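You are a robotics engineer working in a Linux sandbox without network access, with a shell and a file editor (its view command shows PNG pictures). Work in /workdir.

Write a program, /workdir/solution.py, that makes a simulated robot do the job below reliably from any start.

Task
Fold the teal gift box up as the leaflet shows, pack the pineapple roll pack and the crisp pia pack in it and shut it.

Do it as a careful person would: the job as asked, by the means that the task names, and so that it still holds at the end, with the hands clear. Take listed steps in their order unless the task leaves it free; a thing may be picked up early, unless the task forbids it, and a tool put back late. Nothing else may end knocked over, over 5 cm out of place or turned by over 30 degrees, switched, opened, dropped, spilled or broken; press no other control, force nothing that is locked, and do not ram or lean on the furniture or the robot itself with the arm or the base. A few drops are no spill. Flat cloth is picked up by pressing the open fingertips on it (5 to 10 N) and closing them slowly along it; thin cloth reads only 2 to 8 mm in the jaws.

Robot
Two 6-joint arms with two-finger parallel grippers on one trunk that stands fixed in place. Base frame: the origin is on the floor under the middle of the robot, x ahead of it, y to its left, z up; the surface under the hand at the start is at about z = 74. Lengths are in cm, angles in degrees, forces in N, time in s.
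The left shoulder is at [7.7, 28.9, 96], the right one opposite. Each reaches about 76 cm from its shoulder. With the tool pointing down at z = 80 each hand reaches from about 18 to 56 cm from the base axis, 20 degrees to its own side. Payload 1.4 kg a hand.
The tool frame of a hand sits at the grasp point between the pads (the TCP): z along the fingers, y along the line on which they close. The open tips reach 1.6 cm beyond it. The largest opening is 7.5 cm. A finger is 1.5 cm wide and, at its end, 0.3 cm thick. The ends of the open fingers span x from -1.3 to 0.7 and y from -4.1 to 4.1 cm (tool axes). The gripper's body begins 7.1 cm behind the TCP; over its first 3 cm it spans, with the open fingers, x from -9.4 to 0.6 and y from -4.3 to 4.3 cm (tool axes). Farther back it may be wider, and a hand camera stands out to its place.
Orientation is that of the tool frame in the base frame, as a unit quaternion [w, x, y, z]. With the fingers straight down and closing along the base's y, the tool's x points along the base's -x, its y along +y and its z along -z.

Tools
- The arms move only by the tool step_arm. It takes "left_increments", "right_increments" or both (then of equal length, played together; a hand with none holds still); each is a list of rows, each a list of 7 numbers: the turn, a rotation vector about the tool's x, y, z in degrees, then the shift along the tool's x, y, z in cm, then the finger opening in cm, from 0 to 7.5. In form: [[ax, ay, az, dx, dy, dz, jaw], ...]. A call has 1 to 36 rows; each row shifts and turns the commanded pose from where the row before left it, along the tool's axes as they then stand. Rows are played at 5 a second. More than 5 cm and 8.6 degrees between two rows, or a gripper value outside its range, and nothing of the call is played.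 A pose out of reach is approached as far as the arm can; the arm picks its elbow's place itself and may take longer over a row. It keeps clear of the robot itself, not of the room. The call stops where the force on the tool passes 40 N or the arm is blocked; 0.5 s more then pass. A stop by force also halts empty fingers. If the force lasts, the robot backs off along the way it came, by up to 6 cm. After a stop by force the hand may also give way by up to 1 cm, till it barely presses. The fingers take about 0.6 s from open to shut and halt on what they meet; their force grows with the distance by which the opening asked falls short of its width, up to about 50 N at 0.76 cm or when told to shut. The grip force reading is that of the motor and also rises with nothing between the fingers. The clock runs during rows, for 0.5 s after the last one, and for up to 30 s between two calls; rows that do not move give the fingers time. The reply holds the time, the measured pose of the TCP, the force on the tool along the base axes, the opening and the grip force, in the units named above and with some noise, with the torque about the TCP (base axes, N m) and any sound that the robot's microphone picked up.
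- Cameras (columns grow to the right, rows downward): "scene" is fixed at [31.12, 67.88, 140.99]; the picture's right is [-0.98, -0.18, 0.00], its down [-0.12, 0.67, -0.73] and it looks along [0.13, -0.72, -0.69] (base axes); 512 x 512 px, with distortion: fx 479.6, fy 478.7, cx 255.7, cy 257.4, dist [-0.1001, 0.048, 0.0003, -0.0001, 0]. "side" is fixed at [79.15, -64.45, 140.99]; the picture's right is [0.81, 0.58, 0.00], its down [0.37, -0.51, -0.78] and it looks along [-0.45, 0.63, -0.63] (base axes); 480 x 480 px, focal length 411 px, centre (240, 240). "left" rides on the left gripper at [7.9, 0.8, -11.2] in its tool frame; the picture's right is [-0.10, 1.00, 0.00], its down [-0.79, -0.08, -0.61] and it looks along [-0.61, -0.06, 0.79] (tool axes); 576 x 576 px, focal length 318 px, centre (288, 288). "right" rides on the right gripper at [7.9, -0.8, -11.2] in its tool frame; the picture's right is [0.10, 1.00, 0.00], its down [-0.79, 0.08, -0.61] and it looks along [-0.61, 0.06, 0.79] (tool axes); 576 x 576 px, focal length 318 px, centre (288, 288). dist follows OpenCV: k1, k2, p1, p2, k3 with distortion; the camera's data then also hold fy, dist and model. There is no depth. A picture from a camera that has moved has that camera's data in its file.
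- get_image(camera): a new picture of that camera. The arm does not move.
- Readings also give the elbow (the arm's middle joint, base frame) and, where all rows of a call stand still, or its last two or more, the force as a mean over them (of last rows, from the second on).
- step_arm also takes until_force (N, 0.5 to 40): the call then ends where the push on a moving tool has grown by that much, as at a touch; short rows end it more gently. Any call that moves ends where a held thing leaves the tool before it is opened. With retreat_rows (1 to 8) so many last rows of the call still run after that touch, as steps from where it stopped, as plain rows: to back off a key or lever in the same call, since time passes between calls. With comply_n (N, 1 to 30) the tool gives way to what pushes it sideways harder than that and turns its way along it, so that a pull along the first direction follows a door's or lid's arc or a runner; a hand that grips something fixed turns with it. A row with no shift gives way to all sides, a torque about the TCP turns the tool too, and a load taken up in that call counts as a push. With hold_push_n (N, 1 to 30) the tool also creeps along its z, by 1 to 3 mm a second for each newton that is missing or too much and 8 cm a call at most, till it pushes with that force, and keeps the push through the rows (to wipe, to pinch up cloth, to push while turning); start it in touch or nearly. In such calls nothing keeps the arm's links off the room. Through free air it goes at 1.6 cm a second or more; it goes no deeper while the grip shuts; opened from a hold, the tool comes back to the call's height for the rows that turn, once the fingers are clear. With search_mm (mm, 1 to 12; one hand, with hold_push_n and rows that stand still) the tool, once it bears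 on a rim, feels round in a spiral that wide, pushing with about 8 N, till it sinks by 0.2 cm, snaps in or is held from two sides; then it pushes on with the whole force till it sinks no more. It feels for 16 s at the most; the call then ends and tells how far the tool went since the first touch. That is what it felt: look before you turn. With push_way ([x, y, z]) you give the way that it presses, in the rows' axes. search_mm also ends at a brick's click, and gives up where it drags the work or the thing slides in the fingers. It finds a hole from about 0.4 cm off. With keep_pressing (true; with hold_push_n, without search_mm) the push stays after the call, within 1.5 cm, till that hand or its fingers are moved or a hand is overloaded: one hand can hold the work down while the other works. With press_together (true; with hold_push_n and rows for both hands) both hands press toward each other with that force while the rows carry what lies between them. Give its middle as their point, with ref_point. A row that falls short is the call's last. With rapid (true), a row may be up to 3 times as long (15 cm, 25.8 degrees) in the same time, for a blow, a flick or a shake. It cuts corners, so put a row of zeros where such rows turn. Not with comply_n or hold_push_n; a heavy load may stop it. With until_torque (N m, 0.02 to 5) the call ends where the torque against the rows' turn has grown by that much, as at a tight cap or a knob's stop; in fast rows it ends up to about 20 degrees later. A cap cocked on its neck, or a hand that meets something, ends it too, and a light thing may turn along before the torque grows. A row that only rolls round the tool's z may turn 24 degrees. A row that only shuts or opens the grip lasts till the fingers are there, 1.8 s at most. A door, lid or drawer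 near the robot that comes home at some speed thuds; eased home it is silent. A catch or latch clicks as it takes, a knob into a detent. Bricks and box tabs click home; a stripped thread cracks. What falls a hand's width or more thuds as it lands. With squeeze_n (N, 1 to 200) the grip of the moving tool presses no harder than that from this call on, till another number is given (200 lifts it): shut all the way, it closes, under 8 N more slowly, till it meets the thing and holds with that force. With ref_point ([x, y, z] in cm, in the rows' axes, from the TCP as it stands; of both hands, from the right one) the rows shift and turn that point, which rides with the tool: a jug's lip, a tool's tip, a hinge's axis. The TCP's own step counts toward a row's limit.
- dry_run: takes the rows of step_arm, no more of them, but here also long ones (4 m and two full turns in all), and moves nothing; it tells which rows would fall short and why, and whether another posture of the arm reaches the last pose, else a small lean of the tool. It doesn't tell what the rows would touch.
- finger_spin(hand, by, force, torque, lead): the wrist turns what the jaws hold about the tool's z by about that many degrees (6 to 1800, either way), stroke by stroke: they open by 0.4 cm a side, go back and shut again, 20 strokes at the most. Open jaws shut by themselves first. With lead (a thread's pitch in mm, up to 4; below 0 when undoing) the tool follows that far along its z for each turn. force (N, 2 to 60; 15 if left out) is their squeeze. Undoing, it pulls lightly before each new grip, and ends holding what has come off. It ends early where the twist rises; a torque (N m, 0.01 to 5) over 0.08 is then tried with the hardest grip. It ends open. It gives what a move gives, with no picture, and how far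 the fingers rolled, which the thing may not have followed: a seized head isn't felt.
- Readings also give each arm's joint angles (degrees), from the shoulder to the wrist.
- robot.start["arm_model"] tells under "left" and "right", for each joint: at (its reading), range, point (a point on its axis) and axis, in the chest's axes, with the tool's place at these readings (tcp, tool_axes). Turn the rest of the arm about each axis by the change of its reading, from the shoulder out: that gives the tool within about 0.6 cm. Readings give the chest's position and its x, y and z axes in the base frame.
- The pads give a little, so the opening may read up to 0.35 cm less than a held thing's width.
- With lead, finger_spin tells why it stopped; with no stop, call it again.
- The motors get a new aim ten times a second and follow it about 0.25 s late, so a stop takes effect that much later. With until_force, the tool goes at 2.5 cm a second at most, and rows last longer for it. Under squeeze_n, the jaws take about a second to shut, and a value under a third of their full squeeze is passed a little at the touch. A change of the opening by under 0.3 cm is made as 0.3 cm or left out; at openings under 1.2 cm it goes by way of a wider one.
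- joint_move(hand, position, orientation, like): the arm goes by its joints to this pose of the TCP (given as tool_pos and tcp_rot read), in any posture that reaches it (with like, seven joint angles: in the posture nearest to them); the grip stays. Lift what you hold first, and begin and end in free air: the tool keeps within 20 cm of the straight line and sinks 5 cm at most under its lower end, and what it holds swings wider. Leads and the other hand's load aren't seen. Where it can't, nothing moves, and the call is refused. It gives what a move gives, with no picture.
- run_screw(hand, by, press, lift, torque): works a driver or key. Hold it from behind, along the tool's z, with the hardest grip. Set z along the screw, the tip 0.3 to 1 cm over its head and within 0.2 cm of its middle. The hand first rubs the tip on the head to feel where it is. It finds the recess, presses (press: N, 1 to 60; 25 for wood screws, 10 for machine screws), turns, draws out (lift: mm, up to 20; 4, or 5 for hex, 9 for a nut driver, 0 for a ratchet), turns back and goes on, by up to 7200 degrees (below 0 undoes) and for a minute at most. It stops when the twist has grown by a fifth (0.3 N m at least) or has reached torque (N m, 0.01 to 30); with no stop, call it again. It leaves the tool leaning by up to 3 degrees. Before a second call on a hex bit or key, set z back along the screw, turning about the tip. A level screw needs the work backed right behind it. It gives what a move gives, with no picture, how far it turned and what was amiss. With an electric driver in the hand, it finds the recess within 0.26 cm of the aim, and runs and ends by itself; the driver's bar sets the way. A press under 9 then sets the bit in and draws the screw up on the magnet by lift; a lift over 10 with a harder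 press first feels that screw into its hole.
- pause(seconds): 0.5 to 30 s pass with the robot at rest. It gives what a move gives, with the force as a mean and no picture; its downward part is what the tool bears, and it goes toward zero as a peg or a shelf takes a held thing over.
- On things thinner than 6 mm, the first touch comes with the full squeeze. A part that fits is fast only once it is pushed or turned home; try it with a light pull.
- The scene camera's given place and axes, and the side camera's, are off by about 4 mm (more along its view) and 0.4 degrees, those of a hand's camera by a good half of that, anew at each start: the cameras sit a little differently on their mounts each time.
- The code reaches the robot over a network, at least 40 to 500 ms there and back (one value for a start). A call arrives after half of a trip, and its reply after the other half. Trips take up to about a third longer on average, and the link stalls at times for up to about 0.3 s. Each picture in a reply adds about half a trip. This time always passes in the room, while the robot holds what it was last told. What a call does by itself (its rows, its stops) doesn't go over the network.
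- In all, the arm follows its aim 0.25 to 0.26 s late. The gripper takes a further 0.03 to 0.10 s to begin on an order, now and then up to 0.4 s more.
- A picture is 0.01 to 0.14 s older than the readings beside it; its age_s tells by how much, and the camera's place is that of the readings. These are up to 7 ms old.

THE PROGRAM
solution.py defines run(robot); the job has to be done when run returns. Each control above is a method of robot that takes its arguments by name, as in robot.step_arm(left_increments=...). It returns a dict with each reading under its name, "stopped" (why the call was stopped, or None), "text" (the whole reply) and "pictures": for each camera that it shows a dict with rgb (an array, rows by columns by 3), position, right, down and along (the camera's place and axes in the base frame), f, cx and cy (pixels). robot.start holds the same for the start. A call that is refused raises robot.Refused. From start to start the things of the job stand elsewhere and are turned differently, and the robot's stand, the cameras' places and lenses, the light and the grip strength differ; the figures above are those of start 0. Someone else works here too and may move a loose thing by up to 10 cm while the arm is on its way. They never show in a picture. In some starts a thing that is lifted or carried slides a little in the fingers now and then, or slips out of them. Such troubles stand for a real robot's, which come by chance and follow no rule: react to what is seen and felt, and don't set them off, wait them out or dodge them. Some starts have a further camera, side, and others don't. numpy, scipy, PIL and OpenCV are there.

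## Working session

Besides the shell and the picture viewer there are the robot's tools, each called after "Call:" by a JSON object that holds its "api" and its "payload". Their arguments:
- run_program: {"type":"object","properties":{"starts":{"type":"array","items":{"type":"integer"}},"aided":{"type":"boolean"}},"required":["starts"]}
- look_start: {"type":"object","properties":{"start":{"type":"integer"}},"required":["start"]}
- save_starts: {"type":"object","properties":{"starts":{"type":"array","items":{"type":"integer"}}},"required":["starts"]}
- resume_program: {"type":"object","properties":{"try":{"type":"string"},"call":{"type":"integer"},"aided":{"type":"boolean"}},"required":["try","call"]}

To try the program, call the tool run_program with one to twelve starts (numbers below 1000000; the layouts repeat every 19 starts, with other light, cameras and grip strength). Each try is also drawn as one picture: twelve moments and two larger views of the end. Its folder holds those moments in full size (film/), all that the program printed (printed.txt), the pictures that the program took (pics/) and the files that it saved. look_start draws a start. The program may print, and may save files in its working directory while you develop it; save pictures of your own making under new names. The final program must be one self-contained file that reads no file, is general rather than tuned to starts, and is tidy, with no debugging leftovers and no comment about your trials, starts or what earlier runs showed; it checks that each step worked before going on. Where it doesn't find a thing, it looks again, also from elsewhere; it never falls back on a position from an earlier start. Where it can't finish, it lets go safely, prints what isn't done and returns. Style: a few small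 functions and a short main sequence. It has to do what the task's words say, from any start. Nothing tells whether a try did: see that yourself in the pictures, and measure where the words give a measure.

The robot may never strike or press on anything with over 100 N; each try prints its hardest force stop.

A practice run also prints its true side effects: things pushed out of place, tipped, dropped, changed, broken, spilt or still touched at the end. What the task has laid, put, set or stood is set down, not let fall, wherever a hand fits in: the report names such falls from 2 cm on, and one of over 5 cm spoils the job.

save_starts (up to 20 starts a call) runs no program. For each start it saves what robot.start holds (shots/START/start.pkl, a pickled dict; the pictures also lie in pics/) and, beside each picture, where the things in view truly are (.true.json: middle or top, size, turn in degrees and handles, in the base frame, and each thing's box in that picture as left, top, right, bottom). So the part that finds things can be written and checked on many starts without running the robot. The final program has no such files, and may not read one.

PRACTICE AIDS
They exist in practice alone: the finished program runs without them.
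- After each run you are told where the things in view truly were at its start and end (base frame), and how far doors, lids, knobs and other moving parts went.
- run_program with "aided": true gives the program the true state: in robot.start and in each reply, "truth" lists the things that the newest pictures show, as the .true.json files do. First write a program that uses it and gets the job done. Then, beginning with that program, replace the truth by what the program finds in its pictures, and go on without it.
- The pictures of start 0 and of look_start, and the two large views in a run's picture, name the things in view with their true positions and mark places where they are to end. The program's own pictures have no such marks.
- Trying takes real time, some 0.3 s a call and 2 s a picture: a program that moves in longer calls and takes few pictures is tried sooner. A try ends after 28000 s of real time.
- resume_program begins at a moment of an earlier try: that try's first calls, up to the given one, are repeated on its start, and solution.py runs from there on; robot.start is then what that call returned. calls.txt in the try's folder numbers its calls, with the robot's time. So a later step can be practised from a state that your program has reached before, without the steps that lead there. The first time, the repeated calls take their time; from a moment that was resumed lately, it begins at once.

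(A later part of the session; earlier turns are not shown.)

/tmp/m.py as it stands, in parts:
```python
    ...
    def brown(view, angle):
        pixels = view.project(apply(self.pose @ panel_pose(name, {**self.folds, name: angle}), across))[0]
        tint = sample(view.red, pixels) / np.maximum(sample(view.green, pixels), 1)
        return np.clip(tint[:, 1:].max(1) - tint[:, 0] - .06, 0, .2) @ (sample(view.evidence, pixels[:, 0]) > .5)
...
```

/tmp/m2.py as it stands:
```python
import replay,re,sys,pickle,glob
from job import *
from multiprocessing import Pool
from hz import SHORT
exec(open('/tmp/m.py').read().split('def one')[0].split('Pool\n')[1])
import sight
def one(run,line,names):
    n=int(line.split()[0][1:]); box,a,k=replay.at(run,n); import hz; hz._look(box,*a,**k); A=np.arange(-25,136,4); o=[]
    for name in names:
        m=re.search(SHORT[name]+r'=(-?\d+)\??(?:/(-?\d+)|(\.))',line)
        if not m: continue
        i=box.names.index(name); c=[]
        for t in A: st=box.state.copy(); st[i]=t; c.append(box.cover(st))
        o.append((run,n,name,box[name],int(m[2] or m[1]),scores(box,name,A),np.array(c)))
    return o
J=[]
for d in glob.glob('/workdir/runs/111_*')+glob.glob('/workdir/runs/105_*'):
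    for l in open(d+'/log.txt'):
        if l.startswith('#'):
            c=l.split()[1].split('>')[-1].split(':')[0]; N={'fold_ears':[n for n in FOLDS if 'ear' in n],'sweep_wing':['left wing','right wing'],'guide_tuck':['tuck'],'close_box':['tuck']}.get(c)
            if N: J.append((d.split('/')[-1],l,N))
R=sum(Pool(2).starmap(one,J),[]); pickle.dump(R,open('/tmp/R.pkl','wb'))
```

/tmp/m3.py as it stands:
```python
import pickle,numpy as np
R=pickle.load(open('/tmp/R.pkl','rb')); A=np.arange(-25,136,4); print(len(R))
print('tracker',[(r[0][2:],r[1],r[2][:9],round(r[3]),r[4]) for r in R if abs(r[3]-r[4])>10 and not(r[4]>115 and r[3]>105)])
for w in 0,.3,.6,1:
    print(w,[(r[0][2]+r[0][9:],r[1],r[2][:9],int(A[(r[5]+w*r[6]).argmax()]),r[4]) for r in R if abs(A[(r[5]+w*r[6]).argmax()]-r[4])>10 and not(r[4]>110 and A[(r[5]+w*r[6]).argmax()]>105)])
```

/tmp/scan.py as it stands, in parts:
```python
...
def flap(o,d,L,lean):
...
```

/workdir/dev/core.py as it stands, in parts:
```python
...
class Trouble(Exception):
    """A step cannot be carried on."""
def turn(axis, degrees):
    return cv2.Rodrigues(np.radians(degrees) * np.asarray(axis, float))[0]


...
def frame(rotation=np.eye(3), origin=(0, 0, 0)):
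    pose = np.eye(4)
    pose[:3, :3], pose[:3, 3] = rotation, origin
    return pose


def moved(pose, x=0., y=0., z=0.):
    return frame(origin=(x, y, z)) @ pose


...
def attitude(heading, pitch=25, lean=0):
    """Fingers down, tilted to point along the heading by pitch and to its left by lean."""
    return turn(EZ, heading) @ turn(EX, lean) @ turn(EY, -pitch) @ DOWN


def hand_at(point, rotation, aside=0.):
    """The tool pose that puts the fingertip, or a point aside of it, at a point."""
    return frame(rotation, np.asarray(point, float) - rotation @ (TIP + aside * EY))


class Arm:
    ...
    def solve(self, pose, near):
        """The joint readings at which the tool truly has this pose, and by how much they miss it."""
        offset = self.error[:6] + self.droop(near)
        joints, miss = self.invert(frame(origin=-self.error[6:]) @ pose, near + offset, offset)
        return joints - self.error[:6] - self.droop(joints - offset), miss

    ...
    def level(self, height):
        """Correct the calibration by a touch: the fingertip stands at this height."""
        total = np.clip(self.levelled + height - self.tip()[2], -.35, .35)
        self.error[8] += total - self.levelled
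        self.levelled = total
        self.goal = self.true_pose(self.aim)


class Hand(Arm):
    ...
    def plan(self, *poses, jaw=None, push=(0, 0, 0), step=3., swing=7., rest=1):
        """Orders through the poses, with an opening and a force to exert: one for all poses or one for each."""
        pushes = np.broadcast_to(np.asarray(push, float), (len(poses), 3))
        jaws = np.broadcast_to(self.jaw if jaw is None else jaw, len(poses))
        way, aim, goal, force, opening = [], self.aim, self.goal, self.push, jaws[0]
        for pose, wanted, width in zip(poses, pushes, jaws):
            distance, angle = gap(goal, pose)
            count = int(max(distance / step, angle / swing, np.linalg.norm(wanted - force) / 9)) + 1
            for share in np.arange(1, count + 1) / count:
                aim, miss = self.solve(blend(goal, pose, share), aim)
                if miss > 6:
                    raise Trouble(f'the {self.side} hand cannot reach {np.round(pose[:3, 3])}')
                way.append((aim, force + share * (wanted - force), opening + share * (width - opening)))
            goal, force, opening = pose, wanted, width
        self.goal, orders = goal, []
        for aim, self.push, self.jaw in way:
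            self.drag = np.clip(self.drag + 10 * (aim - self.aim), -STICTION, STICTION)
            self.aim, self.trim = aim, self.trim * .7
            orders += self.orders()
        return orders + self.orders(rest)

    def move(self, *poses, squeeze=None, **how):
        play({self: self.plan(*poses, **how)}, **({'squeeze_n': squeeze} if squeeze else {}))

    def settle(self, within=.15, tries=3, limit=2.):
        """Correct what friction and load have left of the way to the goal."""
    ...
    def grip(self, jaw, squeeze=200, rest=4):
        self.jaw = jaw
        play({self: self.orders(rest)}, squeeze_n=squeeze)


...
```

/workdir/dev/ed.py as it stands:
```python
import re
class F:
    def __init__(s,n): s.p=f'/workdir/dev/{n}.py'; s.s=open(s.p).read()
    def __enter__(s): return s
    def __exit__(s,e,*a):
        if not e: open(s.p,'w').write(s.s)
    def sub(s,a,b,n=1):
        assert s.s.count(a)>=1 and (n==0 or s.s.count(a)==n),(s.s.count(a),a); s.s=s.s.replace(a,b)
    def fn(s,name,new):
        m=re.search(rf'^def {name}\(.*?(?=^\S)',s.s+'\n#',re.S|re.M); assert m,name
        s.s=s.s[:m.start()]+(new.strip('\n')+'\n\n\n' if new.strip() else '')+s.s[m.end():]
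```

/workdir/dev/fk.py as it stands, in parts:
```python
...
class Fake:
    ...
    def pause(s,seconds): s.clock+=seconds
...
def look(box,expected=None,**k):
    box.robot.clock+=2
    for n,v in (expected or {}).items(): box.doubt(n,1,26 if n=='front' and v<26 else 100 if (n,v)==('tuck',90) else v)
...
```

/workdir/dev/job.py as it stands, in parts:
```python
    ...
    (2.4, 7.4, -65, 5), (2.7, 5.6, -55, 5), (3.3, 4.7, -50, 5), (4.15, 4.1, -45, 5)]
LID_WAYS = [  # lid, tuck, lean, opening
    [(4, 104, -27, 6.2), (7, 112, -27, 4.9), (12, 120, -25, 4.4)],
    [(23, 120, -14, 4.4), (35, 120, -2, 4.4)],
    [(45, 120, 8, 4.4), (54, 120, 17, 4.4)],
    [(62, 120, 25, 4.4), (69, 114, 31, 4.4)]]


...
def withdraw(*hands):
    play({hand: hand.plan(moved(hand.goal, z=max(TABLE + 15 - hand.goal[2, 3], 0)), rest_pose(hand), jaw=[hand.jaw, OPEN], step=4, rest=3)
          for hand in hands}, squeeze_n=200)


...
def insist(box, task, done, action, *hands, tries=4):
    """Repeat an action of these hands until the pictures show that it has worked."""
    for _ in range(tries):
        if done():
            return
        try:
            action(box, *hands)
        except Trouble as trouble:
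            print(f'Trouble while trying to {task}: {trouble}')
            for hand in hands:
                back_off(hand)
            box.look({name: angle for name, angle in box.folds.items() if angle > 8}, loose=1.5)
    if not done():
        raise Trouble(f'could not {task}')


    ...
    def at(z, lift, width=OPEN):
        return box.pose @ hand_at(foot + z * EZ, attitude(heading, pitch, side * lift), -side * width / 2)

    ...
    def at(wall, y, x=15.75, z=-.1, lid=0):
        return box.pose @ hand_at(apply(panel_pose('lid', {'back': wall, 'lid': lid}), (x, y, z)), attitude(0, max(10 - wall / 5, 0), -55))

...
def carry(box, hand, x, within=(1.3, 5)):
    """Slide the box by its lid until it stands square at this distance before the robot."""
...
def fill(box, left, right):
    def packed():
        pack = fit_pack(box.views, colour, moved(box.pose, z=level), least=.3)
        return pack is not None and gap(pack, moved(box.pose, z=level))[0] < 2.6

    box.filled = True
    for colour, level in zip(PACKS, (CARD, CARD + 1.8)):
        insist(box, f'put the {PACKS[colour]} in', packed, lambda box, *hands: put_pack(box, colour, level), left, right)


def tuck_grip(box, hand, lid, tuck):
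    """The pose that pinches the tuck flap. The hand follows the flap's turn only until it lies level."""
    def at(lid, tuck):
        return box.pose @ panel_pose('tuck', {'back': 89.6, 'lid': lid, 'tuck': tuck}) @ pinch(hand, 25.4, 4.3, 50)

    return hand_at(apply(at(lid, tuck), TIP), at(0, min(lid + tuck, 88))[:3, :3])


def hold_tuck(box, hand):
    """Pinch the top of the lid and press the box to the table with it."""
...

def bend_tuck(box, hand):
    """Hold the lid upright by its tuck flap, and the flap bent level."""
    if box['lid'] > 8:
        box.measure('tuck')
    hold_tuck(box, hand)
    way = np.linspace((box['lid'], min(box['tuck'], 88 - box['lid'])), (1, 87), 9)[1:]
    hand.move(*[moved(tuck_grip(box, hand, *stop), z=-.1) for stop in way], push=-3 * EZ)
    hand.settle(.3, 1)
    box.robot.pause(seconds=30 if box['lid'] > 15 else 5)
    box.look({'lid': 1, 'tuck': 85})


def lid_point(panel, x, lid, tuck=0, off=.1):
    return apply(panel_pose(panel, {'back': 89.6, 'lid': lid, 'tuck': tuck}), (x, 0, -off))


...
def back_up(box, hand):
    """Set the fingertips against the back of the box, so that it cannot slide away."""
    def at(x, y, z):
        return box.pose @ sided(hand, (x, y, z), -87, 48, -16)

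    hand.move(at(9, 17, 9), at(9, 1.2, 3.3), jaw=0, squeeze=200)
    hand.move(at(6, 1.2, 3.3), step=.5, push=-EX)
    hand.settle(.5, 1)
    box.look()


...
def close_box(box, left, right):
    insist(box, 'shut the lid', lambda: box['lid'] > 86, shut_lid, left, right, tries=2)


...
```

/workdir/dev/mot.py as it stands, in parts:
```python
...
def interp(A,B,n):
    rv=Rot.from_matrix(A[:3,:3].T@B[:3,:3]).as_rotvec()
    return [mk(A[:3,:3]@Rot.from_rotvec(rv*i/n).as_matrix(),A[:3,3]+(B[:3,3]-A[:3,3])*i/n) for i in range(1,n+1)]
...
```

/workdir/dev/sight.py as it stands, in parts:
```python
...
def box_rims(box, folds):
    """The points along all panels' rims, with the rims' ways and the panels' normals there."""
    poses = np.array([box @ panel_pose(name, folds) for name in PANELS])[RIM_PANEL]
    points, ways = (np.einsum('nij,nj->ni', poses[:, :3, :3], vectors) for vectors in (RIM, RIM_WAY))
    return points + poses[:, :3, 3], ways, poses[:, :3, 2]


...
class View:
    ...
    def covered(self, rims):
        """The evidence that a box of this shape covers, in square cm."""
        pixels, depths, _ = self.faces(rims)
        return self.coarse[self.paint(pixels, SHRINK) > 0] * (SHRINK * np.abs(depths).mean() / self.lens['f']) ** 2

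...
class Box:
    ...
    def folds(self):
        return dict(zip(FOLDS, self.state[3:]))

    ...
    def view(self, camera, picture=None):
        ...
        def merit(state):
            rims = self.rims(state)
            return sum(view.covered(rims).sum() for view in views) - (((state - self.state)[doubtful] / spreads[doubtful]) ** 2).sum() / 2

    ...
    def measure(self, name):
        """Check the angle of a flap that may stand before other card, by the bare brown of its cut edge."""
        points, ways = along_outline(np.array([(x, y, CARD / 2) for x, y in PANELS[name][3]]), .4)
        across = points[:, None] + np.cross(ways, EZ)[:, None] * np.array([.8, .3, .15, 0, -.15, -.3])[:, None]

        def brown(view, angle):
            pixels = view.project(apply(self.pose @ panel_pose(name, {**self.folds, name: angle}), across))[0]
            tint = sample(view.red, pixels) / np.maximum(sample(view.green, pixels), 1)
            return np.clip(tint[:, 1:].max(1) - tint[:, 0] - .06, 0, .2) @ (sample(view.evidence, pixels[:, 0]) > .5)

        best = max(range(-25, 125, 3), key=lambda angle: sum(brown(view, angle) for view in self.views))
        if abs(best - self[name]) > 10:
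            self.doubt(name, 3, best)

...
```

```bash
cd /workdir; sed -i "s/N={'fold_ears':\[n for n in FOLDS if 'ear' in n\],.*}.get(c)/N=[n for n in FOLDS if 'ear' in n] if c in('sweep','fold_ears') or ('sweep_ear'==c and '105' in d) else None/" /tmp/m2.py; dev/py /tmp/m2.py; dev/py /tmp/m3.py | cut -c1-900
cat > /tmp/e.py <<'EOF'
from ed import *
with F('sight') as f:
    f.sub('''        best = max(range(-25, 125, 3), key=lambda angle: sum(brown(view, angle) for view in self.views))
''','''        def merit(angle):
            rims = box_rims(self.pose, {**self.folds, name: angle})
            return sum(brown(view, angle) + .3 * view.covered(rims).sum() for view in self.views)

        best = max(range(-25, 125, 3), key=merit)
''')
with F('core') as f:
    f.sub('''            count = int(max(distance / step, angle / swing, np.linalg.norm(wanted - force) / 9)) + 1
''','''            travel = np.abs(self.solve(pose, aim)[0] - aim).max()
            count = int(max(distance / step, angle / swing, travel / step / 3.5, np.linalg.norm(wanted - force) / 9)) + 1
''')
with F('job') as f:
    f.sub("box.look({name: angle for name, angle in box.folds.items() if angle > 8}, loose=1.5)","box.look({name: max(angle, -5) for name, angle in box.folds.items() if abs(angle) > 8}, loose=1.5)")
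    f.sub('''LID_WAYS = [  # lid, tuck, lean, opening
    [(4, 104, -27, 6.2), (7, 112, -27, 4.9), (12, 120, -25, 4.4)],
    [(23, 120, -14, 4.4), (35, 120, -2, 4.4)],
    [(45, 120, 8, 4.4), (54, 120, 17, 4.4)],
    [(62, 120, 25, 4.4), (69, 114, 31, 4.4)]]
''','')
    f.sub('''    box.filled = True
''','''    carry(box, left, 40.4)
    box.filled = True
''')
    f.fn('bend_tuck','''def bend_tuck(box, hand):
    """Hold the lid upright by its tuck flap, and the flap bent level."""
    hold_tuck(box, hand)
    way = np.linspace((box['lid'], min(box['tuck'], 88 - box['lid'])), (1, 87), 9)[1:]
    hand.move(*[moved(tuck_grip(box, hand, *stop), z=-.1) for stop in way], push=-3 * EZ)
    hand.settle(.3, 1)
    box.robot.pause(seconds=5)
    box.look({'lid': 1, 'tuck': 85})
''')
    f.sub("(x, 0, -off))","(x, 2, -off))")
    f.sub("    hand.move(at(6, 1.2, 3.3), step=.5, push=-EX)\n","    hand.move(at(6.3, 1.2, 3.3), step=.5)\n")
    f.sub("hand.move(at(9, 17, 9), at(9, 1.2, 3.3), jaw=0, squeeze=200)","hand.move(at(8.5, 17, 9), at(8.5, 1.2, 3.3), jaw=0, squeeze=200)")
    f.fn('guide_tuck','''def astride(box, lid, tuck, jaw=4.4, off=.1):
    """The pose with one fingertip on the tuck flap and the other behind the lid."""
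    point = lid_point('tuck', np.interp(tuck, (90, 112), (27.2, 26.9)), lid, tuck, off)
    return box.pose @ hand_at(point, attitude(-90, 52, np.interp(lid, (12, 69), (-8, 29))), -jaw / 2)


def catch_tuck(box, hand, helper):
    """Set a fingertip on the tuck flap. While the lid stands upright, the helper bends the flap for it. Gives both angles."""
    box.measure('tuck')
    upright = box['lid'] < 10
    if upright:
        bend_tuck(box, helper)
    lid, tuck = box['lid'], 88 if upright else box['tuck']
    hand.move(moved(astride(box, lid, tuck, 5.8, 2), -3, 13, 2), astride(box, lid, tuck, 5.8, 1.2), jaw=5.8, squeeze=200, step=2)
    hand.settle(.25, 2)
    if upright:
        hand.move(astride(box, lid, tuck, 5.8, -.8), step=.4, push=-4 * EZ, rest=3)
        helper.move(helper.goal, rest=2)
        helper.grip(1.6)
        helper.move(helper.goal @ frame(origin=-6 * EZ), step=1)
        withdraw(helper)
        return lid + 3, tuck + 12
    hand.move(astride(box, lid, tuck, 5.8), astride(box, lid + 8, tuck + 5, 5.8), step=.4, push=-EZ, rest=3)
    return lid + 8, tuck + 5


def guide_tuck(box, hand, helper):
    """Lower the lid between two fingertips: one on the lid, and one that holds the tuck flap in behind the front wall."""
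    lid, tuck = catch_tuck(box, hand, helper)
    stages = [(lid + 10, 117)] + [stage for stage in ((35, 117), (54, 117), (69, 114)) if stage[0] > lid + 10]
    for number, stage in enumerate(stages):
        if stage[0] > 42 and helper.jaw:
            back_up(box, helper)
        way, jaws = np.linspace((lid, tuck), stage, 4)[1:], [hand.jaw, min(hand.jaw, 5), 4.4]
        lid, tuck = stage
        hand.move(*[astride(box, *stop, jaw) for stop, jaw in zip(way, jaws)], jaw=jaws,
                  push=[-3 * turn(EY, -.7 * angle) @ EZ for angle in way[:, 0]], step=.4, rest=3)
        hand.settle(.35, 2)
        if number == 0:
            box.robot.pause(seconds=15)
        box.look({'lid': lid, 'tuck': tuck})
        box.measure('tuck')
        if box['tuck'] < 80 or abs(box['lid'] - lid) > 22:
            raise Trouble('the tuck flap has slipped from the finger')
''')
    f.sub("shut_lid, left, right, tries=2)","shut_lid, left, right, tries=3)")
EOF
dev/py /tmp/e.py; dev/py dev/fk.py 4 5 | grep -v '{}$'
```

```text
144
tracker [('1_start4', 353, 'left fron', 1, -12), ('1_start18', 349, 'left fron', -2, -13), ('1_start12', 364, 'left fron', -1, -13), ('5_start15', 307, 'right bac', 80, 21), ('5_start15', 320, 'right bac', 80, 21), ('5_start15', 351, 'right bac', 80, 21), ('5_start15', 363, 'right bac', 80, 21), ('5_start12', 361, 'left fron', -3, -13), ('5_start12', 361, 'left back', 81, 19), ('5_start12', 373, 'left back', 81, 19), ('5_start12', 382, 'left back', 81, 19), ('5_start0', 311, 'left fron', -3, -13)]
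0 [('14', 353, 'left fron', 87, -12), ('515', 307, 'right bac', 131, 21), ('512', 361, 'left back', 99, 19)]
0.3 [('14', 353, 'left fron', 87, -12), ('515', 307, 'right bac', 131, 21), ('512', 361, 'left back', 123, 19), ('512', 373, 'left fron', 95, 84)]
0.6 [('14', 353, 'left fron', 87, -12), ('57', 328, 'right bac', 107, 86), ('515', 307, 'right bac', 131, 21), ('512', 361, 'left back', 123, 19), ('512', 373, 'left fron', 95, 84)]
1 [('14', 353, 'left fron', 87, -12), ('52', 354, 'right bac', 111, 86), ('52', 367, 'right bac', 107, 86), ('57', 328, 'right bac', 107, 86), ('515', 307, 'right bac', 135, 21), ('512', 361, 'left back', 123, 19), ('512', 373, 'left fron', 95, 84)]
5 t=899 dq4 [1, -3] {'catch_tuck:604 r off 0.1': 5.3}
4 t=891 dq4 [2, 1] {'bend_tuck:560 r off 0.1': 6.5, 'catch_tuck:602 r off 0.1': 6.5, 'catch_tuck:603 r off 0.1': 6.5, 'catch_tuck:604 r off 0.2': 9.2}
```

```bash
cd /workdir; dev/harness >/dev/null; cat > dev/lc <<'EOF'
#!/bin/bash
# dev/lc RUN [STARTS]: looks of the closing
r=$1; shift; for d in $(if [ $# = 0 ]; then ls -d /workdir/runs/${r}_*; else for s in $@; do echo /workdir/runs/${r}_start$s; done; fi); do echo "--- ${d##*/}"; sed -n '/== close_box/,$p' $d/log.txt | grep -E '^(#|==|!)' | sed -E 's/ (L|R)(T|I|W)=[^ ]*//g; s/ [a-z_]*>/ /; s/:[0-9]+ \[ */ [/; s/ q[01]\.[0-9]*//; s/ d\[[^]]*\]//; s/ +/ /g' | cut -c1-150; done
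EOF
```

```text
(no output)
```

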